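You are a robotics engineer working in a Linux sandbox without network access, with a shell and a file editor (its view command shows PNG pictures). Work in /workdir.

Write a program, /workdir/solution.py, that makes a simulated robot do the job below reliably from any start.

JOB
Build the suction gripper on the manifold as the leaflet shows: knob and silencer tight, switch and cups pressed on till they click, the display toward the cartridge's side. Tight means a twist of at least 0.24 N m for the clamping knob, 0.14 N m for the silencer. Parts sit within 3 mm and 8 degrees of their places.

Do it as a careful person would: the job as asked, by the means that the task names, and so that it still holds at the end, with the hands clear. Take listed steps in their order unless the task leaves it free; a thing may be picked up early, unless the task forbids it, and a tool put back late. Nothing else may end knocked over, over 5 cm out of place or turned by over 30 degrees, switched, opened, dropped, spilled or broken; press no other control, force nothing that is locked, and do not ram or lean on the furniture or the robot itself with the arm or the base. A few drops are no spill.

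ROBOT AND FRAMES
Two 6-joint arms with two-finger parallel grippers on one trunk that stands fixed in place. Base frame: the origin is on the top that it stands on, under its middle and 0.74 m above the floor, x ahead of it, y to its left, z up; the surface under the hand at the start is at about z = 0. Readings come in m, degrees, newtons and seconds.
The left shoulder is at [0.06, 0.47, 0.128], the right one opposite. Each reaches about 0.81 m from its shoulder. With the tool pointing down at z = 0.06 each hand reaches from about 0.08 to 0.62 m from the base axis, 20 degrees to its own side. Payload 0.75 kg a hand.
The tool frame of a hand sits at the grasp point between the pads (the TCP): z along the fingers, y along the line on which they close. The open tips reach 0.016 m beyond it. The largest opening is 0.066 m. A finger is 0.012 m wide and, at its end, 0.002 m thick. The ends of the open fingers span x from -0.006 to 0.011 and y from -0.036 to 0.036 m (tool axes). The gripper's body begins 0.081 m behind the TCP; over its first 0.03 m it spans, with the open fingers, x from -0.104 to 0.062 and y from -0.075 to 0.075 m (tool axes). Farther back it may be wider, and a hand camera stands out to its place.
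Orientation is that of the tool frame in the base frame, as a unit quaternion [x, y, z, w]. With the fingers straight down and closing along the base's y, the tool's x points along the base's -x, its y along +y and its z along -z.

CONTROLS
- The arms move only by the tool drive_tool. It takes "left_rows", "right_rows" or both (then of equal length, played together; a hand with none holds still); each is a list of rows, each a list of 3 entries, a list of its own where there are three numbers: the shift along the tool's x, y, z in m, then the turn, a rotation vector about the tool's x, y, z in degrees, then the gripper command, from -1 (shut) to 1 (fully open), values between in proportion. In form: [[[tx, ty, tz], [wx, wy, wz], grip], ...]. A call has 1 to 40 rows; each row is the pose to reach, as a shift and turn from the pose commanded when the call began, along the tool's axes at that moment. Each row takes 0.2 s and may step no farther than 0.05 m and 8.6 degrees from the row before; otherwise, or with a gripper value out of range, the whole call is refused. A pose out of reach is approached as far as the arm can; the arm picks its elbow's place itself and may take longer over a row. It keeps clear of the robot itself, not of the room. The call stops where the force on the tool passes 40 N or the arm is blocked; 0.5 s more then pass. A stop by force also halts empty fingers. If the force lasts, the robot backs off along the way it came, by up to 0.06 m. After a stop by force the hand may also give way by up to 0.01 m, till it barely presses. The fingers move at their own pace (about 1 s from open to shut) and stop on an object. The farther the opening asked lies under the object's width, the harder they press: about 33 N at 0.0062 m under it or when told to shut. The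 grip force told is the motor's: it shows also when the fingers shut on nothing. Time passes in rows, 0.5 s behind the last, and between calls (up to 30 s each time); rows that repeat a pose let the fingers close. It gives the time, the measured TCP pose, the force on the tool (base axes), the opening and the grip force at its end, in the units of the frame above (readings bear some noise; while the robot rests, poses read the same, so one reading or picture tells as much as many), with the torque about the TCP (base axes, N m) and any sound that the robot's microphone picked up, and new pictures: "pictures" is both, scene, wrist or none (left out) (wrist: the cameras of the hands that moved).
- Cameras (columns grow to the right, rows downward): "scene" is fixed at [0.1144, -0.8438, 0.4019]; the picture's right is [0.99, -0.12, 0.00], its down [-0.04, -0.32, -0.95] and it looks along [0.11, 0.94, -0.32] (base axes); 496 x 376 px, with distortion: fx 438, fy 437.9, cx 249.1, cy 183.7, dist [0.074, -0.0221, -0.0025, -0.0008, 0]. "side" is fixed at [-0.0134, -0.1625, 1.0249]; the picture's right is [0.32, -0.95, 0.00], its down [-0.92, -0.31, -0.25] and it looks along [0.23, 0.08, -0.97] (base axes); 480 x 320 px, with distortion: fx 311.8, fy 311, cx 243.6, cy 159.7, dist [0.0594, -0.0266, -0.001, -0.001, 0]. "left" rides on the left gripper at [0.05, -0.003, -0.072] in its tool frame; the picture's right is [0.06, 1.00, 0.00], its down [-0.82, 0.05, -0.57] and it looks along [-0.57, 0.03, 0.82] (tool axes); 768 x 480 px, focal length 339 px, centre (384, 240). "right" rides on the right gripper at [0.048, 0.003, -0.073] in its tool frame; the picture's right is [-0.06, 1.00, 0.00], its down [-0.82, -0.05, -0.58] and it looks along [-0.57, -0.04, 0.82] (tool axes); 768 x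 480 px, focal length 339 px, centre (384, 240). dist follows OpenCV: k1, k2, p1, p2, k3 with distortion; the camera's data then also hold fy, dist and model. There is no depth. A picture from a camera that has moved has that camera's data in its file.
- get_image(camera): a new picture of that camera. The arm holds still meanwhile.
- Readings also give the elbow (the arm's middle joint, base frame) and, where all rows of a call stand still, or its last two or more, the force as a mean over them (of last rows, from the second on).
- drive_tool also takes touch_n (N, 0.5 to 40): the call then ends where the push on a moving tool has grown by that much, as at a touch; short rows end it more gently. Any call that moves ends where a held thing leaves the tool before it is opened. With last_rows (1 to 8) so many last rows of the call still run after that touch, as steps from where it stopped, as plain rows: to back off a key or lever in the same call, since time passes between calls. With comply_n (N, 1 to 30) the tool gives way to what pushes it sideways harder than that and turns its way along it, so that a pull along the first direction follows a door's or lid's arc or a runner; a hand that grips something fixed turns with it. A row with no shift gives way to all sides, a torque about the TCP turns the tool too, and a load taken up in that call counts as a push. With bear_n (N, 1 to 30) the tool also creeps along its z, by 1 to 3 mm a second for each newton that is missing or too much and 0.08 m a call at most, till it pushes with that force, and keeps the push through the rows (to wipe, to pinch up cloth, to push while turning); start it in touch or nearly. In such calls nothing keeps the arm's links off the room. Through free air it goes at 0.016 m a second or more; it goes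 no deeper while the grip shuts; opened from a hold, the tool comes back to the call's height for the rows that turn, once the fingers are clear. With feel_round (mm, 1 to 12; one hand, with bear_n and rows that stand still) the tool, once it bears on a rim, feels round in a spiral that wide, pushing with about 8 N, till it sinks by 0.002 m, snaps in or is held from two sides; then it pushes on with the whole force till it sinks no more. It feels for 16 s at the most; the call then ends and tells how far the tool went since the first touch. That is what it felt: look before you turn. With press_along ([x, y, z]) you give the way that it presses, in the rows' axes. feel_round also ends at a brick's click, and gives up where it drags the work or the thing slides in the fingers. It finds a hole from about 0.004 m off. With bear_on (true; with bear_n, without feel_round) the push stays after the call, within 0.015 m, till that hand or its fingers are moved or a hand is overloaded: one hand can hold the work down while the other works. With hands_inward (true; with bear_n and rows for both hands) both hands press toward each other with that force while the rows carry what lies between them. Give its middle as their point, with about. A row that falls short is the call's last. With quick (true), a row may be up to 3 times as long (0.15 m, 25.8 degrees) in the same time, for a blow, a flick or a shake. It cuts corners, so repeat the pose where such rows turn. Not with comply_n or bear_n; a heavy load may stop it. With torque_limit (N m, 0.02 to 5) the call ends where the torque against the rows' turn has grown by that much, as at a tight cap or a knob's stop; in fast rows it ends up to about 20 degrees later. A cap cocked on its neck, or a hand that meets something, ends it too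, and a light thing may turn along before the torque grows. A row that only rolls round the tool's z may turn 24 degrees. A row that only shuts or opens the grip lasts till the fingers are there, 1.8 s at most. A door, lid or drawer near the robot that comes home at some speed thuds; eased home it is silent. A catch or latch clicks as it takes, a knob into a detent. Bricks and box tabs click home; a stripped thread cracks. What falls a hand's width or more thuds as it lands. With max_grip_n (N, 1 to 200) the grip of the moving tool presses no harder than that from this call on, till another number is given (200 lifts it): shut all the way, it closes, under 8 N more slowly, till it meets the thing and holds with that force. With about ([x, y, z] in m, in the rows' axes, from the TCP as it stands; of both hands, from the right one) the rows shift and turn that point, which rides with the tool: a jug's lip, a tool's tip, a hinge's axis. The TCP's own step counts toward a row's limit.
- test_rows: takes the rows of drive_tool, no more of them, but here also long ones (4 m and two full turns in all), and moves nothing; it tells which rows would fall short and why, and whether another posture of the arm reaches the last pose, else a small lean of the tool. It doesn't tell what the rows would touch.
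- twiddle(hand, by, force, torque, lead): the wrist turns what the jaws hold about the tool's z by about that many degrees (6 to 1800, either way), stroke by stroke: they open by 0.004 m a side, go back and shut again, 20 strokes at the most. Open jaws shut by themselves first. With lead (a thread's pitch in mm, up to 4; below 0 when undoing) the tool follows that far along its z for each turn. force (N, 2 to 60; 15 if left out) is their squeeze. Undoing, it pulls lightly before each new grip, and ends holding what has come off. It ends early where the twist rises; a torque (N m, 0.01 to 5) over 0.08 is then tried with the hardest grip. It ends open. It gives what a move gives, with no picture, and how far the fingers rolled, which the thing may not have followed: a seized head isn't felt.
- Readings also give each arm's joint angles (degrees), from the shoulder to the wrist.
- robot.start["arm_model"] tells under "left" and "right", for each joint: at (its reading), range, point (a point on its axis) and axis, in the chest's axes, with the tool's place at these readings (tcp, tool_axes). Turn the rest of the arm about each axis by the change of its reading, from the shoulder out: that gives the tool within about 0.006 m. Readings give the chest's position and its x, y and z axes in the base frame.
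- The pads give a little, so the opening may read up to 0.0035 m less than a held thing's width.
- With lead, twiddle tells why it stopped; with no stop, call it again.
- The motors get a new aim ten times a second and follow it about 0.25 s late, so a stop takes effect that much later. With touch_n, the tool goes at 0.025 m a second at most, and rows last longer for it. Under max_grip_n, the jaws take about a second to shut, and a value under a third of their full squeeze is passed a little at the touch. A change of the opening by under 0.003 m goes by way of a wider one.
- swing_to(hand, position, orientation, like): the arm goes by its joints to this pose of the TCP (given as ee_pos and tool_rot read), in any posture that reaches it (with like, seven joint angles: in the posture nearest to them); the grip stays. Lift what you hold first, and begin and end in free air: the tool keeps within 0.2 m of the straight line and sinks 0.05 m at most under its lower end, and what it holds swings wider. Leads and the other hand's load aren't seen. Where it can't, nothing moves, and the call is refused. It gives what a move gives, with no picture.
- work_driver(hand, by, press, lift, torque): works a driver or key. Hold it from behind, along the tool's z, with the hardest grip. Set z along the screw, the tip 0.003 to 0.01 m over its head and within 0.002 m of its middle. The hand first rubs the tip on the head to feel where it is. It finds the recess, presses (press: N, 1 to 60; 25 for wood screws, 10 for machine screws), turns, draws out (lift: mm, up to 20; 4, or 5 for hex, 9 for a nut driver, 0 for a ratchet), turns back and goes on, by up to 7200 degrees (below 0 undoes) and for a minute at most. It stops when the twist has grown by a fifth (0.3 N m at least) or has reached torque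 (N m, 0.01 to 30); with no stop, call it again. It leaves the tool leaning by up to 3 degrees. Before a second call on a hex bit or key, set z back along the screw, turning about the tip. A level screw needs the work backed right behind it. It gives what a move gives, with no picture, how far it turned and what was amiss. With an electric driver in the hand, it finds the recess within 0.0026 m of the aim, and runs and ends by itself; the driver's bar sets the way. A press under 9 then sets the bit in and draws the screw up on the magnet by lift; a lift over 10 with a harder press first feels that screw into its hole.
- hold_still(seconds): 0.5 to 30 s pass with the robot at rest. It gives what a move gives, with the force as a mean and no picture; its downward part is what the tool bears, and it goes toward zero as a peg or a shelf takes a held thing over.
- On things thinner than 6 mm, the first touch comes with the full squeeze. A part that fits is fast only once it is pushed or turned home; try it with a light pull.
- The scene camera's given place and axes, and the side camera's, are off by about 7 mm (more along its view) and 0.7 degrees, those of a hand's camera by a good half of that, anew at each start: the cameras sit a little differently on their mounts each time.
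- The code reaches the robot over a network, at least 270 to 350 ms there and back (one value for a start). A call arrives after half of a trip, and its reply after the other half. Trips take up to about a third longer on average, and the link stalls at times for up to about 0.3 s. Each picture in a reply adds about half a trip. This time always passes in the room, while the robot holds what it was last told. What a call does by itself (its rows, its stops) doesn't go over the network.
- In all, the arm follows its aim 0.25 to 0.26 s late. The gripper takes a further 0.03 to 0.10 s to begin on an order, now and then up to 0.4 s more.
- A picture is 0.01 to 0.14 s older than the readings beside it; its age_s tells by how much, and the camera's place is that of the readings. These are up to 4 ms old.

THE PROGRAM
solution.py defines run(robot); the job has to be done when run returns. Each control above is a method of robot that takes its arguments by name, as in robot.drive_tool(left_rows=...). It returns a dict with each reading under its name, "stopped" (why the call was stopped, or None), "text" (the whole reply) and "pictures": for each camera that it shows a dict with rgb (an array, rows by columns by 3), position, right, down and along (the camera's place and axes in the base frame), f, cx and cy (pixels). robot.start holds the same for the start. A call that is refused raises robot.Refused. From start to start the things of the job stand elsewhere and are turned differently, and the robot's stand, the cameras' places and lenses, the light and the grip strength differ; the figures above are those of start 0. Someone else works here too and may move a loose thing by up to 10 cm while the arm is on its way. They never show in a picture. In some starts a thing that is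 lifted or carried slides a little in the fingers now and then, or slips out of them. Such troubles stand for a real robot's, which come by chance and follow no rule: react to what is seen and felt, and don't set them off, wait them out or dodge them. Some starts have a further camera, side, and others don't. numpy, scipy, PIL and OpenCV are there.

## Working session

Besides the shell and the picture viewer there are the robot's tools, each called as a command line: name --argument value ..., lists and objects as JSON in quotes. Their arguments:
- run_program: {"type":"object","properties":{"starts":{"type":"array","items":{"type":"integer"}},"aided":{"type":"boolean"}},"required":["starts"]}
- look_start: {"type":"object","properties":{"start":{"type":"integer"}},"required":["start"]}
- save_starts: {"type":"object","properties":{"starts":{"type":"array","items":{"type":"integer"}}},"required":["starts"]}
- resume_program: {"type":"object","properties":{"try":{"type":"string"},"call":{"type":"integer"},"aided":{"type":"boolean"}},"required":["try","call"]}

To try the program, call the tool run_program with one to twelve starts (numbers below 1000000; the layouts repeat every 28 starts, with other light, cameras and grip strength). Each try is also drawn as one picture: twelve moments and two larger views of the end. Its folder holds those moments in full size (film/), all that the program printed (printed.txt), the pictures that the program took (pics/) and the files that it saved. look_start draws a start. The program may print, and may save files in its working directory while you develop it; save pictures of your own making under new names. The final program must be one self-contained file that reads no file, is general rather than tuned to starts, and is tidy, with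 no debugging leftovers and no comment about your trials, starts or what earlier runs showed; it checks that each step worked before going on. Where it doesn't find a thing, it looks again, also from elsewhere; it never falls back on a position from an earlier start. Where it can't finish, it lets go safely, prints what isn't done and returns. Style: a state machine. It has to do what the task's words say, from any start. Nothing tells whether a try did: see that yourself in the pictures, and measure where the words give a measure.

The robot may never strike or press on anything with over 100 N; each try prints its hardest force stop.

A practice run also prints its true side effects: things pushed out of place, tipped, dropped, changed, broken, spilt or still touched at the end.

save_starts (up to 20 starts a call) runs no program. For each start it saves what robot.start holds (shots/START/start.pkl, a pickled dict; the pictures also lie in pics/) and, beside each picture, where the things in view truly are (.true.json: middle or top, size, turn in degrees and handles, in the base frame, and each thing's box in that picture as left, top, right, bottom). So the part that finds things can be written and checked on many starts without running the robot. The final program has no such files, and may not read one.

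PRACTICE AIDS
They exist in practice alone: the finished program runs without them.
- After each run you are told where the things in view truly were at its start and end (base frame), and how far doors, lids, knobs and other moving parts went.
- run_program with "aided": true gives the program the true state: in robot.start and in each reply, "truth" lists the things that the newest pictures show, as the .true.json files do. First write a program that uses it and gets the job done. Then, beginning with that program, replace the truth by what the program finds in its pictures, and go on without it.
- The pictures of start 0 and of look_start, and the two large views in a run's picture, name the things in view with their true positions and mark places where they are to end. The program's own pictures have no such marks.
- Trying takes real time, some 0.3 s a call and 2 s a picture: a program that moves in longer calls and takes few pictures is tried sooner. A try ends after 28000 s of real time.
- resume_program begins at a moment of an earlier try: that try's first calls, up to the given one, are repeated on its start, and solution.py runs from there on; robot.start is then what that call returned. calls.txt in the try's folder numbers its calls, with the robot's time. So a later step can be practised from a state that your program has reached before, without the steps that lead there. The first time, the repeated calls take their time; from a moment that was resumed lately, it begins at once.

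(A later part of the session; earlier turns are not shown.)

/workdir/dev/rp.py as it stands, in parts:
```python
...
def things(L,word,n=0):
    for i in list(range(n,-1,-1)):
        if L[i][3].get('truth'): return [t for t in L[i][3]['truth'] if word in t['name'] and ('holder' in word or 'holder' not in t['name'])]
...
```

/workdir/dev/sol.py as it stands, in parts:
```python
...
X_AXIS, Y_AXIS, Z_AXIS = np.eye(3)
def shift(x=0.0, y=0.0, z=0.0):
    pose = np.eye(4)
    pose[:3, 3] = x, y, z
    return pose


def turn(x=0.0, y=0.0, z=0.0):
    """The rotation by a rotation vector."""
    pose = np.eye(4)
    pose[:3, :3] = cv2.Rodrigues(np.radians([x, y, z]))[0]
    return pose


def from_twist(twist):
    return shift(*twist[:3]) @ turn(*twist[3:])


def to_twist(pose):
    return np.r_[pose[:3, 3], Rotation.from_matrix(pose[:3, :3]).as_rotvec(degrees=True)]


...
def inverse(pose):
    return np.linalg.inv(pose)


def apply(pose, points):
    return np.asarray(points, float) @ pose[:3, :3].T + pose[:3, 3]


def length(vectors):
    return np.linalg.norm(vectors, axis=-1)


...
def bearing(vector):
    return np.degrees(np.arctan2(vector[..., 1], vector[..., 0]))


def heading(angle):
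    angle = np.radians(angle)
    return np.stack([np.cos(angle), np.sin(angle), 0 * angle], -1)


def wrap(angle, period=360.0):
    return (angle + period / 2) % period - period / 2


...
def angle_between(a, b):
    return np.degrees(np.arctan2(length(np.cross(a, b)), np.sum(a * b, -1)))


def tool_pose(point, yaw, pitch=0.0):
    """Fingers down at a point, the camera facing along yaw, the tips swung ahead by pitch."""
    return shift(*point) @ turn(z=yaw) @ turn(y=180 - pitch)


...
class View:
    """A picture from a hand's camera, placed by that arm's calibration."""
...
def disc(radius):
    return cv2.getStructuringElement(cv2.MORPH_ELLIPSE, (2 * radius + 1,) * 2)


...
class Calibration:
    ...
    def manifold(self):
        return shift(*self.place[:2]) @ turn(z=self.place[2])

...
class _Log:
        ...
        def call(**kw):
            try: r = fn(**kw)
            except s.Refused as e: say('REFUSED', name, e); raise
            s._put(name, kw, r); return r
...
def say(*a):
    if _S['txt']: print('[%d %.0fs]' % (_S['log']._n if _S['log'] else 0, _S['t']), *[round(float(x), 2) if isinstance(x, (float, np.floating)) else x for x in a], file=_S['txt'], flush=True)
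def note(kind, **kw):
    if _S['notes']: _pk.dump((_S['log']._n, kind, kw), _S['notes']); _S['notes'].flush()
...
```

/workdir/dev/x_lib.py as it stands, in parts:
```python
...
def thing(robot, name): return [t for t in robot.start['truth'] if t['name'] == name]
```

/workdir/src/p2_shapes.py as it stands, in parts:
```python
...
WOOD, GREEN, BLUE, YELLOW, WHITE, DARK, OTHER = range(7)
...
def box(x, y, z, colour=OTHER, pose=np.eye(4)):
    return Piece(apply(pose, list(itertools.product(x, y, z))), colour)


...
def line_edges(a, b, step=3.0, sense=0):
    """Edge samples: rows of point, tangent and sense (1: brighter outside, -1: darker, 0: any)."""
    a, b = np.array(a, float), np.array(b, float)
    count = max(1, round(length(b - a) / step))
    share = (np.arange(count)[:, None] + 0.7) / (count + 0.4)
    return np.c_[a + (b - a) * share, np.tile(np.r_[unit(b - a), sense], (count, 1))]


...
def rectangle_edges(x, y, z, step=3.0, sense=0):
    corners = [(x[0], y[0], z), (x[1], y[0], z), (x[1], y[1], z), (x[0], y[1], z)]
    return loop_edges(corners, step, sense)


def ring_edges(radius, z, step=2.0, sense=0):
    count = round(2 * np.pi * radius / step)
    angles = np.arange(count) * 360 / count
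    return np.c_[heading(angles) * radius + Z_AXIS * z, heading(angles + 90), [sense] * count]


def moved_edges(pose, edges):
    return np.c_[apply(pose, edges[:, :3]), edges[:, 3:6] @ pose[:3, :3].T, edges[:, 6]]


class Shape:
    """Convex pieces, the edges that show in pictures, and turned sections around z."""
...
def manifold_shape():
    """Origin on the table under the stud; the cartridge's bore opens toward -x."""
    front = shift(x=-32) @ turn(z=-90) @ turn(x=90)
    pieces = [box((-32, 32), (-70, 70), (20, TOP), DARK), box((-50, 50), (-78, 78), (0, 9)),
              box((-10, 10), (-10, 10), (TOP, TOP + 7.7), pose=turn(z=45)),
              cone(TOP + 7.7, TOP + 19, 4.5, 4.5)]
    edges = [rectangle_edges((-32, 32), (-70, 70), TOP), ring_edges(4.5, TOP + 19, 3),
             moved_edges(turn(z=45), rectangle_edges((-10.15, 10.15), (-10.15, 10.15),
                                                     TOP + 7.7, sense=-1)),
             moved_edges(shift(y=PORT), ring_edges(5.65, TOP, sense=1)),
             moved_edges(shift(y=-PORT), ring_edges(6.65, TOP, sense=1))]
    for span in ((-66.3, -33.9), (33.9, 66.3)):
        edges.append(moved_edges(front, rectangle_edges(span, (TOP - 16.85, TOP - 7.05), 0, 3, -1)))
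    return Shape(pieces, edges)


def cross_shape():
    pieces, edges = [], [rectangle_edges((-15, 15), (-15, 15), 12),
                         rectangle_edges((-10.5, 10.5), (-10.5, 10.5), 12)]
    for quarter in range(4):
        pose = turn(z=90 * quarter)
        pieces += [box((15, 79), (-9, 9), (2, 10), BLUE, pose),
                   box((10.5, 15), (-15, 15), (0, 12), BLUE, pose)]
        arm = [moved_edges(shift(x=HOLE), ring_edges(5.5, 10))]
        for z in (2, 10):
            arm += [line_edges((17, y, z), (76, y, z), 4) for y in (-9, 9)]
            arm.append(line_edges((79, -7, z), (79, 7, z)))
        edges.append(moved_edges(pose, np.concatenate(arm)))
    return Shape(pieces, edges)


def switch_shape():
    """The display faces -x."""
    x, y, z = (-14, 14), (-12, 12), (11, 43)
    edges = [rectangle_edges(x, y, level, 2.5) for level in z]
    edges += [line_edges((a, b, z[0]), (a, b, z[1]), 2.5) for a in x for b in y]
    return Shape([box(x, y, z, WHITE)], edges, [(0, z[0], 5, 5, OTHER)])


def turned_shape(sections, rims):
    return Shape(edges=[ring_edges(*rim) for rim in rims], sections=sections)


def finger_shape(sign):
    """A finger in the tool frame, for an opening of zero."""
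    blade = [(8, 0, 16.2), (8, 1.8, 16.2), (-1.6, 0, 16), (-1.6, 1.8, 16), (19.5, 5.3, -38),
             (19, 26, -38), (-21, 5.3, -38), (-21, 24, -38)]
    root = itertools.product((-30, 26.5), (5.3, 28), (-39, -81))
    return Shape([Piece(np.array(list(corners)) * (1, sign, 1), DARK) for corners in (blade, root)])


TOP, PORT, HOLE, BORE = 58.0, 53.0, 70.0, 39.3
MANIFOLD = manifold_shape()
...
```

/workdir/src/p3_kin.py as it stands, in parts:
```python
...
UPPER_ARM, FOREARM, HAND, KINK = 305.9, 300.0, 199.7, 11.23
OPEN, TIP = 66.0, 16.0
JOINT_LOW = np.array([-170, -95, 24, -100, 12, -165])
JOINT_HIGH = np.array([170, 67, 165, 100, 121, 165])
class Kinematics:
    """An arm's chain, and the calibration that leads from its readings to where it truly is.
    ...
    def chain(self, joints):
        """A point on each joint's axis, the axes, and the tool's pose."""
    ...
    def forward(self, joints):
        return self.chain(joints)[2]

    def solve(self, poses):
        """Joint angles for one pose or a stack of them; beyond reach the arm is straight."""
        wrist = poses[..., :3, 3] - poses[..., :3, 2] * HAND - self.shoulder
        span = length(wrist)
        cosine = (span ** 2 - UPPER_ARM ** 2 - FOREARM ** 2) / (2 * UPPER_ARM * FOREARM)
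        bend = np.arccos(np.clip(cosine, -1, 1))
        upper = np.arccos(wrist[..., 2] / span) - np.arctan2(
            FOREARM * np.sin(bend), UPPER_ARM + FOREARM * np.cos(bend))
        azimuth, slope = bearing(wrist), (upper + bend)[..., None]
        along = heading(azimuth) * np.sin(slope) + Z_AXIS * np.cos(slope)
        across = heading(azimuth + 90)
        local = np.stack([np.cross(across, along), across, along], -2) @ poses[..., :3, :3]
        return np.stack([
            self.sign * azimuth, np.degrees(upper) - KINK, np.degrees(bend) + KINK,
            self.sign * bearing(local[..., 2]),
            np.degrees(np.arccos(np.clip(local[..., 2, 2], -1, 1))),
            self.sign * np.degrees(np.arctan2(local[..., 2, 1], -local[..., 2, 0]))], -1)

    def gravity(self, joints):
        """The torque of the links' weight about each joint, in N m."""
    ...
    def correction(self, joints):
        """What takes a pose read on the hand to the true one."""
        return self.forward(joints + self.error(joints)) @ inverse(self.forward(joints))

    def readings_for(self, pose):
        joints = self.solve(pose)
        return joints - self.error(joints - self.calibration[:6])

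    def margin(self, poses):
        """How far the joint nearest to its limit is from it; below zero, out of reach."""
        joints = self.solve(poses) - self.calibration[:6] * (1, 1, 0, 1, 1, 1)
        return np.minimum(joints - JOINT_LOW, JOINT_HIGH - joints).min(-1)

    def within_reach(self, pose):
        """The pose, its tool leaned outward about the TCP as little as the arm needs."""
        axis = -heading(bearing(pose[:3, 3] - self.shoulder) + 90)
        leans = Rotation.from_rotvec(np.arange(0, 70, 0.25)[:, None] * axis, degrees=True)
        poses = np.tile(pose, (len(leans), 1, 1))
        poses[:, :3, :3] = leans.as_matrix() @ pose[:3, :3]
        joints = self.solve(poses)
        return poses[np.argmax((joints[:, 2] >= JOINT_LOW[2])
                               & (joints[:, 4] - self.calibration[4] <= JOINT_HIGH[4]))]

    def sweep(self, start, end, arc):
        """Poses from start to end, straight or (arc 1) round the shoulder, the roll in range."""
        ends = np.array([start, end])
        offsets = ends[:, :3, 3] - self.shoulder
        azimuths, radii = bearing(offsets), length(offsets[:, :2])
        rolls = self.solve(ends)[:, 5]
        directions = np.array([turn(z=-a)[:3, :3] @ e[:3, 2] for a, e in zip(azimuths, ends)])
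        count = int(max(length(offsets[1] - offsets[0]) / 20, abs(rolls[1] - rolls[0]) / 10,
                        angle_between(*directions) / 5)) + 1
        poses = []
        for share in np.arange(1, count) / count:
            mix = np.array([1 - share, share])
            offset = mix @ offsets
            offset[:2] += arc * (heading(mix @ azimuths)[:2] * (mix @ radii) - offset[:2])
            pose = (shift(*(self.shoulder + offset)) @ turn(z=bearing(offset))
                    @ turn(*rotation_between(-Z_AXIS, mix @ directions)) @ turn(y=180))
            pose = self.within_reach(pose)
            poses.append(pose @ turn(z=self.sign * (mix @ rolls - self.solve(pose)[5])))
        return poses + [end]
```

View /workdir/v/a.png

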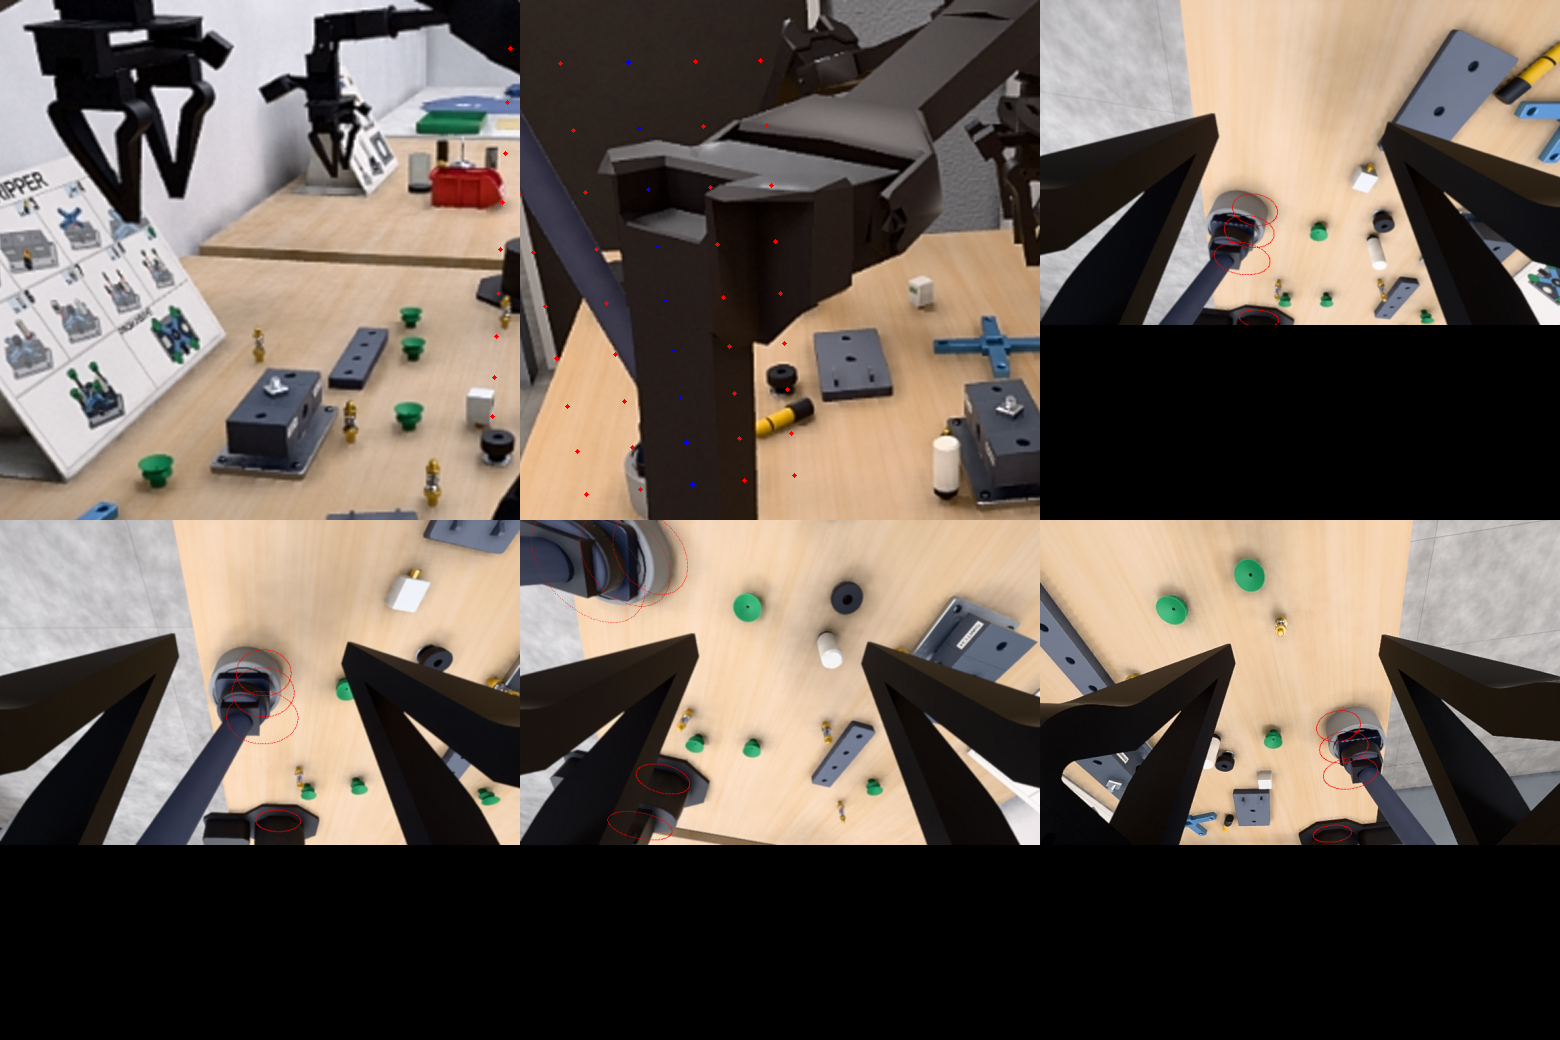

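```bash
cd /workdir && python3 - <<'EOF'
p='src/p2_shapes.py'; s=open(p).read()
a=s.index('def cross_shape'); b=s.index('def turned_shape')
s=s[:a]+'''def cross_shape():
    pieces, edges = [], [rectangle_edges((-11.5, 11.5), (-11.5, 11.5), 12)]
    for quarter in range(4):
        pose = turn(z=90 * quarter)
        pieces += [box((18, 79), (-10, 10), (0, 11.3), BLUE, pose),
                   box((11.5, 18), (-18, 18), (0, 11.3), BLUE, pose)]
        arm = [moved_edges(shift(x=HOLE), ring_edges(5.2, 11.2, sense=1))]
        for z in (0.1, 11.3):
            arm.append(line_edges((79, -7, z), (79, 7, z)))
            for sign in (1, -1):
                arm += [line_edges((20, 10 * sign, z), (76, 10 * sign, z), 4),
                        line_edges((18, 11 * sign, z), (18, 17 * sign, z))]
        edges.append(moved_edges(pose, np.concatenate(arm)))
    return Shape(pieces, edges)


def switch_shape():
    """The display faces -x."""
    x, y, z = (-13.8, 13.8), (-11.8, 11.8), (9, 42.8)
    edges = [rectangle_edges(x, y, level, 2.5) for level in z] + [ring_edges(5, 0.7)]
    edges += [line_edges((a, b, z[0]), (a, b, z[1]), 2.5) for a in x for b in y]
    return Shape([box(x, y, z, WHITE)], edges, [(0, z[0], 5, 5, YELLOW)])


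'''+s[b:]
s=s[:s.index('TOP, PORT, HOLE, BORE =')]+'''TOP, PORT, HOLE, BORE = 58.0, 53.0, 68.0, 39.3
MANIFOLD = manifold_shape()
FINGERS = {sign: finger_shape(sign) for sign in (1, -1)}


# ---------------------------------------------------------------- parts


class Kind:
    """A kind of part. Its origin is the middle of the end that goes in first; z leads out.

    seats:  where such parts belong, in the manifold's frame
    depth:  how far a part travels from the first touch to its seat
    pinch:  the point that the fingers take between them
    sides:  from which headings the hand may take it, with the width there
    spins:  the turns about z that make no difference
    rests:  the tilts and rolls in which it can rest on the table, the usual one first
    lean:   the pitch of the hand against the part that suits best
    """

    def __init__(self, name, shape, seats, depth, pinch, sides, rests, spins=range(0, 360, 15),
                 lean=10.0, force=0.0, torque=0.0, clicks=False):
        self.name, self.shape, self.seats, self.depth = name, shape, seats, depth
        self.force, self.torque, self.clicks = force, torque, clicks
        self.pinch = np.array(pinch, float)
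        self.spins = np.array([turn(z=spin) for spin in spins])
        self.rests = [self.resting(*rest) for rest in rests]
        grasps = [(yaw, pitch, inset, width) for yaw, width in sides.items()
                  for pitch in np.arange(-180, 180, 7.5) for inset in (8, 4)]
        self.grasps = np.array([tool_pose(pinch, yaw, pitch) @ shift(0 if torque else -2, 0, inset - 16)
                                for yaw, pitch, inset, _ in grasps])
        yaws, self.pitches, insets, self.widths = np.array(grasps).T
        self.grasp_costs = (8 - insets) / 8
        self.mount_costs = ((self.pitches - lean) / 25) ** 2 + (yaws != 0) * 0.5
        if torque:
            self.mount_costs = np.where(self.pitches == 0, 0.0, np.inf)

    def resting(self, tilt, roll=0.0):
        pose = turn(y=tilt) @ turn(z=roll) @ shift(*-self.shape.middle)
        return shift(z=-apply(pose, self.shape.corners)[:, 2].min()) @ pose


HOLES = [shift(*heading(angle) * HOLE + Z_AXIS * (TOP + 12)) for angle in (45, -45, 135, -135)]
CARTRIDGE = Kind(
    "cartridge",
    turned_shape([(0, 1.6, 6.2, 8.1, YELLOW), (1.6, 50, 8.1, 8.1, YELLOW),
                  (50, 74.4, 11, 11, DARK), (74.4, 76, 11, 9.5, DARK)],
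                 [(6.2, 0), (11, 50), (9.5, 76)]),
    [shift(18, 0, BORE) @ turn(y=-90)], depth=50, pinch=(0, 0, 63), sides={0: 22},
    rests=[(86.6,), (180,)], lean=-65, force=12)
CROSS = Kind(
    "cross plate", cross_shape(), [shift(z=TOP) @ turn(z=45)], depth=8, pinch=(30, 0, 7.5),
    sides={0: 20}, rests=[(0,)], spins=range(0, 360, 90), lean=15, force=6)
KNOB = Kind(
    "knob",
    turned_shape([(0, 1.7, 15.3, 15.3, OTHER), (1.7, 14.2, 10, 10, DARK), (14.2, 28, 18, 18, DARK)],
                 [(15.3, 1.7), (18, 14.2), (18, 28), (5.5, 28)]),
    [shift(z=TOP + 12)], depth=7, pinch=(0, 0, 22), sides={0: 36},
    rests=[(0,), (85,), (180,)], force=5, torque=0.36)
SILENCER = Kind(
    "silencer",
    turned_shape([(0, 8, 5.6, 5.6, DARK), (8, 16, 12, 12, DARK), (16, 63.5, 12.5, 12.5, WHITE),
                  (63.5, 66, 12.5, 10, WHITE)],
                 [(5.6, 0.5), (12, 8), (12.5, 16), (12.5, 63.5), (10, 66)]),
    [shift(0, -PORT, TOP - 8)], depth=8, pinch=(0, 0, 46), sides={0: 25},
    rests=[(0,), (90,), (180,)], force=5, torque=0.22)
SWITCH = Kind(
    "switch", switch_shape(), [shift(0, PORT, TOP - 9)], depth=9, pinch=(0, 0, 27),
    sides={0: 24, 90: 28, 180: 24, 270: 28}, spins=[0],
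    rests=[(0,), (90,), (90, 90), (180,), (90, 180), (90, 270)], force=22, clicks=True)
PLUNGER = Kind(
    "plunger",
    turned_shape([(0, 10.5, 5, 5, YELLOW), (10.5, 15.6, 8.5, 8.5, YELLOW),
                  (15.6, 36.5, 7, 7, OTHER), (36.5, 40, 7.2, 7.2, YELLOW),
                  (40, 47.5, 4, 4, YELLOW), (47.5, 49, 4, 2.5, YELLOW)],
                 [(5, 1), (8.5, 10.5), (8.5, 15.6), (7.2, 36.5), (7.2, 40), (4, 47.5)]),
    [hole @ shift(z=-11) for hole in HOLES], depth=11, pinch=(0, 0, 28), sides={0: 14},
    rests=[(0,), (93,)], force=8)
CUP = Kind(
    "cup",
    turned_shape([(0, 9.8, 7.9, 7.9, GREEN), (9.8, 12.8, 7.9, 14.6, GREEN),
                  (12.8, 15.3, 14.6, 14.6, GREEN), (15.3, 20, 14.6, 9, GREEN),
                  (20, 25.3, 9, 17, GREEN)], [(7.9, 0), (14.6, 12.8), (17, 25.3)]),
    [hole @ shift(z=29) for hole in HOLES], depth=9, pinch=(0, 0, 19), sides={0: 34},
    rests=[(0,), (79,), (180,)], force=22, clicks=True)
KINDS = [CARTRIDGE, CROSS, KNOB, SILENCER, SWITCH, PLUNGER, CUP]
'''
s=s.replace('''    for span in ((-66.3, -33.9), (33.9, 66.3)):''','''    edges.append(moved_edges(front @ shift(y=BORE), ring_edges(8.3, -0.1, sense=1)))
    for span in ((-66.3, -33.9), (33.9, 66.3)):''') if 0 else s
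open(p,'w').write(s)

p='src/p3_kin.py'; s=open(p).read()
a=s.index('    def margin'); b=s.index('    def sweep')
s=s[:a]+'''    def margin(self, poses):
        """How far the joint nearest to its limit is from it; below zero, out of reach."""
        joints = self.solve(poses) - self.calibration[:6] * (1, 1, 0, 1, 1, 1)
        wrist = poses[..., :2, 3] - poses[..., :2, 2] * HAND - self.shoulder[:2]
        return np.minimum(np.minimum(joints - JOINT_LOW, JOINT_HIGH - joints).min(-1),
                          (length(wrist) - 130) / 4)

    def within_reach(self, pose):
        """The pose, its tool leaned outward about the TCP as little as the arm needs."""
        axis = -heading(bearing(pose[:3, 3] - self.shoulder) + 90)
        leans = Rotation.from_rotvec(np.arange(0, 70, 0.25)[:, None] * axis, degrees=True)
        poses = np.tile(pose, (len(leans), 1, 1))
        poses[:, :3, :3] = leans.as_matrix() @ pose[:3, :3]
        joints = self.solve(poses)
        return poses[np.argmax((joints[:, 2] >= JOINT_LOW[2])
                               & (joints[:, 4] - self.calibration[4] <= JOINT_HIGH[4]))]

'''+s[b:]
open(p,'w').write(s)
EOF
cat > src/p5_arm.py <<'EOF'
# ---------------------------------------------------------------- arm motion


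class Setback(Exception):
    """A step did not work out."""


class Arm:
    """Drives one arm. The true pose comes from the readings; commands allow for soft joints.

    A joint sags under its load and sticks within a band of friction. For each joint, pull
    tells where in that band its command lies, from -1 to 1.
    """

    SOFTNESS = np.array([0.14, 0.155, 0.12, 0.6, 0.55, 0.6])

    def __init__(self, robot, side):
        self.robot, self.side = robot, side
        shoulder = np.add(robot.start["arm_model"][side]["point"][1], robot.start["chest position"])
        self.kinematics = Kinematics(side, np.round(shoulder * 1000))
        self.mount, self.heard = None, ""
        self.read(robot.start)
        self.gap = self.opening
        self.guess_command()

    def read(self, reply):
        side = self.side
        self.time = reply["time"]
        self.heard += reply["text"]
        self.read_pose = shift(*np.array(reply[side + "_ee_pos"]) * 1000)
        self.read_pose[:3, :3] = Rotation.from_quat(reply[side + "_tool_rot"]).as_matrix()
        self.opening = reply[side + "_opening"] * 1000
        self.force = np.array(reply[side + "_wrist_force"])
        joints = np.delete(reply[side + "_joint angles"], 2)
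        rows = self.kinematics.levers(joints, np.zeros(3))
        miss = self.read_pose[:3, 3] - self.kinematics.forward(joints)[:3, 3]
        self.joints = joints + np.linalg.solve(rows @ rows.T + 10 * np.eye(6), rows @ miss)
        self.pose = self.kinematics.correction(self.joints) @ self.read_pose

    def friction(self, joints):
        """Each joint's sag, and half the width of its band of friction."""
        load = self.kinematics.gravity(joints)
        return self.SOFTNESS * load, np.array([0.15, 0.15, 0.1, 0.17, 0.24, 0.2]) + 0.092 * abs(load)

    def drive(self, commands, **options):
        """Sends commands, given as joint angles, as the rows of one call."""
        rows, back = [], inverse(self.kinematics.forward(self.command))
        for command in commands:
            twist = to_twist(back @ self.kinematics.forward(command))
            rows.append([(twist[:3] / 1000).tolist(), twist[3:].tolist(),
                         float(np.clip(2 * self.gap / OPEN - 1, -1, 1))])
        reply = self.robot.drive_tool(**{self.side + "_rows": rows}, **options)
        self.read(reply)
        for command in commands:
            band = self.friction(command)[1]
            self.pull = np.clip(self.pull + wrap(command - self.command) / band, -1, 1)
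            self.command = command
        note('drive', side=self.side, command=self.command, known=self.command_known, pose=self.pose, joints=self.joints, pull=self.pull)  #dbg
        if reply["stopped"] or "out of reach" in reply["text"]:
            self.guess_command()
            raise Setback(f"the {self.side} arm stopped short")
        return reply

    def guess_command(self):
        """After the robot has changed its aim by itself, takes it to be where the tool is."""
        self.command = self.kinematics.solve(self.read_pose) - self.friction(self.joints)[0]
        self.pull, self.command_known = np.zeros(6), False

    def set_command(self):
        """In free air, gives the arm an absolute aim, from which later rows count."""
        command = self.commands_for([self.kinematics.within_reach(self.pose)])[0]
        pose = self.kinematics.forward(command)
        self.read(self.robot.swing_to(
            hand=self.side, position=(pose[:3, 3] / 1000).tolist(),
            orientation=Rotation.from_matrix(pose[:3, :3]).as_quat().tolist(),
            like=np.insert(self.joints, 2, 0).tolist()))
        self.command, self.command_known = command, True

    def commands_for(self, poses):
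        """The commands that make the tool truly pass through the given poses."""
        last, pull, commands = self.joints, self.pull, []
        for pose in poses:
            joints = self.kinematics.readings_for(pose)
            sag, band = self.friction(joints)
            pull = np.clip(pull + (joints - last) / 0.08, -1, 1)
            commands.append(joints - sag + pull * band)
            last = joints
        return commands

    def follow(self, poses, pace=40.0):
        """Moves the tool through true poses, by at most pace mm a row, easing in and out."""
        keys = [self.kinematics.forward(key) for key in [self.command, *self.commands_for(poses)]]
        steps = [to_twist(inverse(a) @ b) for a, b in zip(keys, keys[1:])]
        spans = [max(length(step[:3]) / pace, length(step[3:]) / 8, 1e-6) for step in steps]
        marks = np.r_[0, np.cumsum(spans)]
        speeds = np.r_[0.5, np.ones(int(marks[-1])), 0.4, 0.1]
        rows = []
        for mark in np.cumsum(speeds) / speeds.sum() * marks[-1]:
            index = min(np.searchsorted(marks, mark) - 1, len(steps) - 1)
            share = (mark - marks[index]) / spans[index]
            rows.append(self.kinematics.solve(keys[index] @ from_twist(steps[index] * share)))
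        for first in range(0, len(rows), 21):
            self.drive(rows[first:first + 21])

    def line(self, start, end):
        """Poses along a straight line, with the tool set as at its end wherever the arm can."""
        count = int(length(end[:3, 3] - start) / 15) + 1
        offsets = np.linspace(start - end[:3, 3], 0, count + 1)[1:]
        return [self.kinematics.within_reach(shift(*offset) @ end) for offset in offsets]

    def glide(self, pose, pace=15.0):
        self.follow(self.line(self.pose[:3, 3], pose), pace)

    def travel(self, pose):
        """Goes up, across at a height that clears everything, and down to the pose."""
        def raised(low):
            return shift(z=max(0, CLEAR - low[2, 3])) @ low

        way = self.line(self.pose[:3, 3], raised(self.pose))
        if not self.command_known:
            self.follow(way, 25)
            self.set_command()
            way = [self.kinematics.within_reach(self.pose)]
        way += self.kinematics.sweep(way[-1], self.kinematics.within_reach(raised(pose)), 1)
        self.follow(way + self.line(way[-1][:3, 3], pose))

    def step_for(self, move, point, least=0.0):
        """The change of the three big joints' commands that moves a point of the tool."""
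        levers = self.kinematics.levers(self.joints, point)[:3]
        step = np.linalg.solve(levers.T, move)
        step = np.r_[np.where(abs(step) * length(levers) > least, step, 0), 0, 0, 0]
        slack = (np.sign(step) - self.pull) * self.friction(self.joints)[1] * (step != 0)
        return step, slack

    def steer(self, point, target, tolerance, tries=7):
        """Brings a point of the tool to a target, within a tolerance along each base axis."""
        tolerance = np.array(tolerance, float)
        for _ in range(tries):
            miss = target - apply(self.pose, point)
            say('  steer', miss, self.pull[:3])  #dbg
            if length(miss / tolerance) < 1:
                break
            levers = self.kinematics.levers(self.joints, point)[:3] / tolerance
            for joints in ([0], [2], [1], [0, 2], [0, 1], [1, 2], [0, 1, 2]):
                step = np.zeros(6)
                step[joints] = np.linalg.lstsq(levers[joints].T, miss / tolerance)[0]
                if length(miss / tolerance - step[:3] @ levers) < 0.65:
                    break
            slack = (np.sign(step) - self.pull) * self.friction(self.joints)[1] * (step != 0)
            before = self.joints
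            self.drive([self.command + step + 0.75 * slack] * 2)
            moved = (self.joints - before) * np.sign(step) > 0.03
            self.pull[moved] = np.sign(step[moved])
        return target - apply(self.pose, point)

    def strain_for(self, force, point):
        """The change of the commands that makes a point of the tool push with a force."""
        torque = np.degrees(self.kinematics.levers(self.joints, point) @ force) / 1000
        return torque * (self.SOFTNESS + np.r_[0, self.kinematics.calibration[6:10], 0])

    def ramp(self, change, rows):
        self.drive([self.command + change * share for share in np.linspace(0, 1, rows + 1)[1:]])

    def grip(self, gap, **options):
        self.gap = gap
        self.drive([self.command] * 2, **options)

    def look(self):
        return View(self, self.drive([self.command], pictures="wrist")["pictures"][self.side])
EOF
python3 - <<'EOF'
p='/workdir/src/p3_kin.py'; s=open(p).read()
s=s.replace('''    def solve(self, poses):''','''    def levers(self, joints, point):
        """How far a point of the tool moves for a degree of each joint."""
        points, axes, tool = self.chain(joints)
        return np.radians(np.cross(axes, apply(tool, point) - points))

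    def solve(self, poses):''').replace("OPEN, TIP = 66.0, 16.0","OPEN, CLEAR = 66.0, 190.0")
open(p,'w').write(s)
EOF
cat > src/p7_plan.py <<'EOF'
# ---------------------------------------------------------------- planning


class Terrain:
    """A map of how high things stand on the table, which rates the room round a hand."""

    MARGINS = ((1, 40.0), (3, 3.0), (6, 0.7))

    def __init__(self, scene, solids):
        self.heights = np.where(scene.clutter(), 17, -50).astype(np.float32)
        self.back = scene.back()
        for shape, pose in [*solids, *scene.robot_solids]:
            for piece in shape.pieces:
                corners = apply(pose, piece.corners)
                hull = cv2.convexHull(np.ascontiguousarray(table_cells(corners)[:, ::-1]))
                inside = cv2.fillConvexPoly(np.zeros(self.heights.shape, np.uint8), hull, 1) > 0
                self.heights[inside] = np.maximum(self.heights[inside], corners[:, 2].max())
        self.grown = [cv2.dilate(self.heights, disc(cells)) + cells - 1 for cells, _ in self.MARGINS]

    def crowding(self, poses, points):
        """For each tool pose, a cost for how near the given points of the hand come to things."""
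        points = np.einsum("nij,mj->nmi", poses[:, :3, :3], points) + poses[:, None, :3, 3]
        cells, heights = table_cells(points), points[..., 2]
        cost = sum(price * np.any(heights < grown[cells[..., 0], cells[..., 1]], 1)
                   for grown, (_, price) in zip(self.grown, self.MARGINS))
        overhang = np.max(points[..., 0] - 0.7 * heights, 1) - self.back
        return cost + np.maximum(overhang, 0) / 5

    def room(self):
        """For each cell the distance to the nearest thing."""
        free = (self.heights < 0).astype(np.uint8)
        return cv2.distanceTransform(free, cv2.DIST_L2, 5) * CELL


def hand_points(gap):
    """Points on the fingers, and on the body and camera of a hand."""
    fingers = [(x, sign * (gap / 2 + y), z) for sign in (1, -1)
               for z, low, high, thick in np.linspace((16, -1.6, 8, 2), (-50, -27, 23, 30), 12)
               for x in np.linspace(low, high, 4) for y in (thick / 5, thick)]
    body = itertools.product(np.linspace(-104, 62, 11), np.linspace(-75, 75, 9), (-81, -111))
    camera = itertools.product((40, 55, 70), (-24, -8, 8, 24), (-60, -85))
    wrist = [heading(angle) * 55 - Z_AXIS * z for angle in range(0, 360, 45) for z in (150, 200)]
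    return np.array(fingers), np.array([*body, *camera, *wrist])


class Stance:
    """A pose of a part, with the cost of holding it there for each arm and grasp."""

    PLAY = 14.0

    def __init__(self, kind, pose, arms, terrain, mounting=False):
        self.kind, self.pose = kind, pose
        tools = (pose @ kind.spins)[None] @ kind.grasps[:, None]
        fingers, body = hand_points(kind.widths.max() + self.PLAY)
        lowest = [(tools[..., 2, :3] @ points.T).min(-1) + tools[..., 2, 3]
                  for points in (fingers, body)]
        allowed = (lowest[0] > 1) & (lowest[1] > 10) & (tools[..., 2, 2] < -0.5)
        if mounting:
            allowed &= np.isfinite(kind.mount_costs)[:, None]
        else:
            allowed &= abs(tools[..., 2, 1]) < 0.3
        tools, points = tools[allowed], np.r_[fingers, body]
        leeway = shift(*pose[:3, 2] * (kind.depth + 10 if mounting else 0) + Z_AXIS * 8)
        strains = np.array([self.strain(arm, tools, leeway @ tools, mounting) for arm in arms])
        reached = np.isfinite(strains).any(0)
        if reached.any():
            strains[:, reached] += terrain.crowding(tools[reached], points)
        costs = np.full((len(arms), *allowed.shape), np.inf)
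        costs[:, allowed] = strains + (1 + tools[:, 2, 2]) * 2 + abs(tools[:, 2, 1]) * 3
        self.spin = costs.argmin(2)
        self.costs = costs.min(2) + kind.grasp_costs + (kind.mount_costs if mounting else 0)

    def strain(self, arm, tools, lifted, mounting):
        """How awkward the tool poses are for the arm. A screw may be driven a little aslant."""
        kinematics = arm.kinematics
        margins = np.minimum(kinematics.margin(tools), kinematics.margin(lifted))
        costs = np.where(margins > 0, np.maximum(0, 10 - margins) / 10, np.inf)
        if mounting and self.kind.torque:
            slant = angle_between(kinematics.within_reach(tools[0])[:3, 2], tools[0, :3, 2])
            costs = np.minimum(costs, 2 + slant ** 2 / 4 if slant < 8 else np.inf)
        return costs + (kinematics.solve(tools)[:, 5] / (100 if mounting else 200)) ** 2

    def part_pose(self, arm, grasp):
        return self.pose @ self.kind.spins[self.spin[arm, grasp]]


class Move:
    """One pick and place: an arm takes a thing by a grasp to a goal, a seat or a free spot."""

    def __init__(self, thing, arms, start, end, seat=None):
        costs = start.costs + end.costs
        arm, grasp = np.unravel_index(costs.argmin(), costs.shape)
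        self.thing, self.arm, self.seat, self.cost = thing, arms[arm], seat, costs.min()
        self.width = thing.kind.widths[grasp]
        self.spin = inverse(thing.pose) @ start.part_pose(arm, grasp)
        self.held = inverse(thing.kind.grasps[grasp])
        self.goal = end.part_pose(arm, grasp)
        self.info = thing.kind.pitches[grasp], grasp, start.costs[arm, grasp], end.costs[arm, grasp]  #dbg

    @property
    def grasp_pose(self):
        return self.thing.pose @ self.spin @ inverse(self.held)


class Planner:
    """Finds the next move that brings a part toward its seat, by way of the table if need be."""

    DETOUR = 7.0

    def __init__(self, arms, scene):
        self.arms, self.scene = arms, scene

    def stance(self, thing, pose, solids, mounting=False):
        return Stance(thing.kind, pose, self.arms, Terrain(self.scene, solids), mounting)

    def next_move(self, thing, seat, may_mount=True):
        solids = self.scene.solids(thing)
        start = self.stance(thing, thing.pose, solids)
        end = self.stance(thing, self.scene.seat(thing.kind, seat), solids, True)
        best = Move(thing, self.arms, start, end, seat)
        if not may_mount or best.cost > self.DETOUR + start.costs.min() + end.costs.min():
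            detour = self.detour(thing, start, end)
            best = best if may_mount and best.cost < detour.cost else detour
        if not np.isfinite(best.cost):
            raise Setback(f"no hand can bring the {thing.kind.name} to its place")
        return best

    def detour(self, thing, start, end):
        """The first move on the cheapest way over stops on free spots of the table."""
        kind = thing.kind
        terrain = Terrain(self.scene, self.scene.solids(thing) + self.scene.reserved())
        stops = [Stance(kind, shift(*spot) @ turn(z=yaw) @ rest, self.arms, terrain)
                 for spot in self.free_spots(kind, terrain)
                 for rest in kind.rests if rest is kind.rests[0] or rest[2, 2] > thing.pose[2, 2] - 0.5
                 for yaw in ([0] if len(kind.spins) > 4 and abs(rest[2, 2]) > 0.9 else range(0, 360, 60))]
        if not stops:
            raise Setback(f"there is no free spot for the {kind.name}")
        costs = np.array([stop.costs.ravel() for stop in stops])
        links = np.array([(costs + row).min(1) for row in costs]) + self.DETOUR
        ahead = (costs + end.costs.ravel()).min(1)
        for _ in range(2):
            ahead = np.minimum(ahead, (links + ahead).min(1))
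        totals = (costs + start.costs.ravel()).min(1) + self.DETOUR + ahead
        move = Move(thing, self.arms, start, stops[totals.argmin()])
        move.cost = totals.min()
        return move

    def free_spots(self, kind, terrain, count=5):
        room = terrain.room() - kind.shape.radius
        x, y = TABLE[..., 0], TABLE[..., 1]
        merit = np.minimum(room, 35) - abs(y) / 25 - abs(x - 220) / 25 + 100
        merit[(room < 8) | (x < 110) | (x > self.scene.back() - 70) | (abs(y) > 380)] = 0
        spots = []
        while len(spots) < count and merit.max() > 0:
            spots.append(TABLE[np.unravel_index(merit.argmax(), merit.shape)])
            merit[length(TABLE - spots[-1]) < 90] = 0
        return spots

    def in_the_way(self, thing):
        """Whether a loose part blocks the build, or could hardly be picked beside it."""
        solids, reserved = self.scene.solids(thing), self.scene.reserved()
        cells = table_cells(apply(thing.pose, thing.kind.shape.corners))
        if (Terrain(self.scene, reserved).grown[-1][cells[:, 0], cells[:, 1]] > 40).any():
            return length(thing.middle - self.scene.manifold[:3, 3]) < 180
        return (length(thing.middle - self.scene.manifold[:3, 3]) < 220
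                and self.stance(thing, thing.pose, solids + reserved).costs.min()
                > self.stance(thing, thing.pose, solids).costs.min() + 2.5)
EOF
```

```text
(no output)
```

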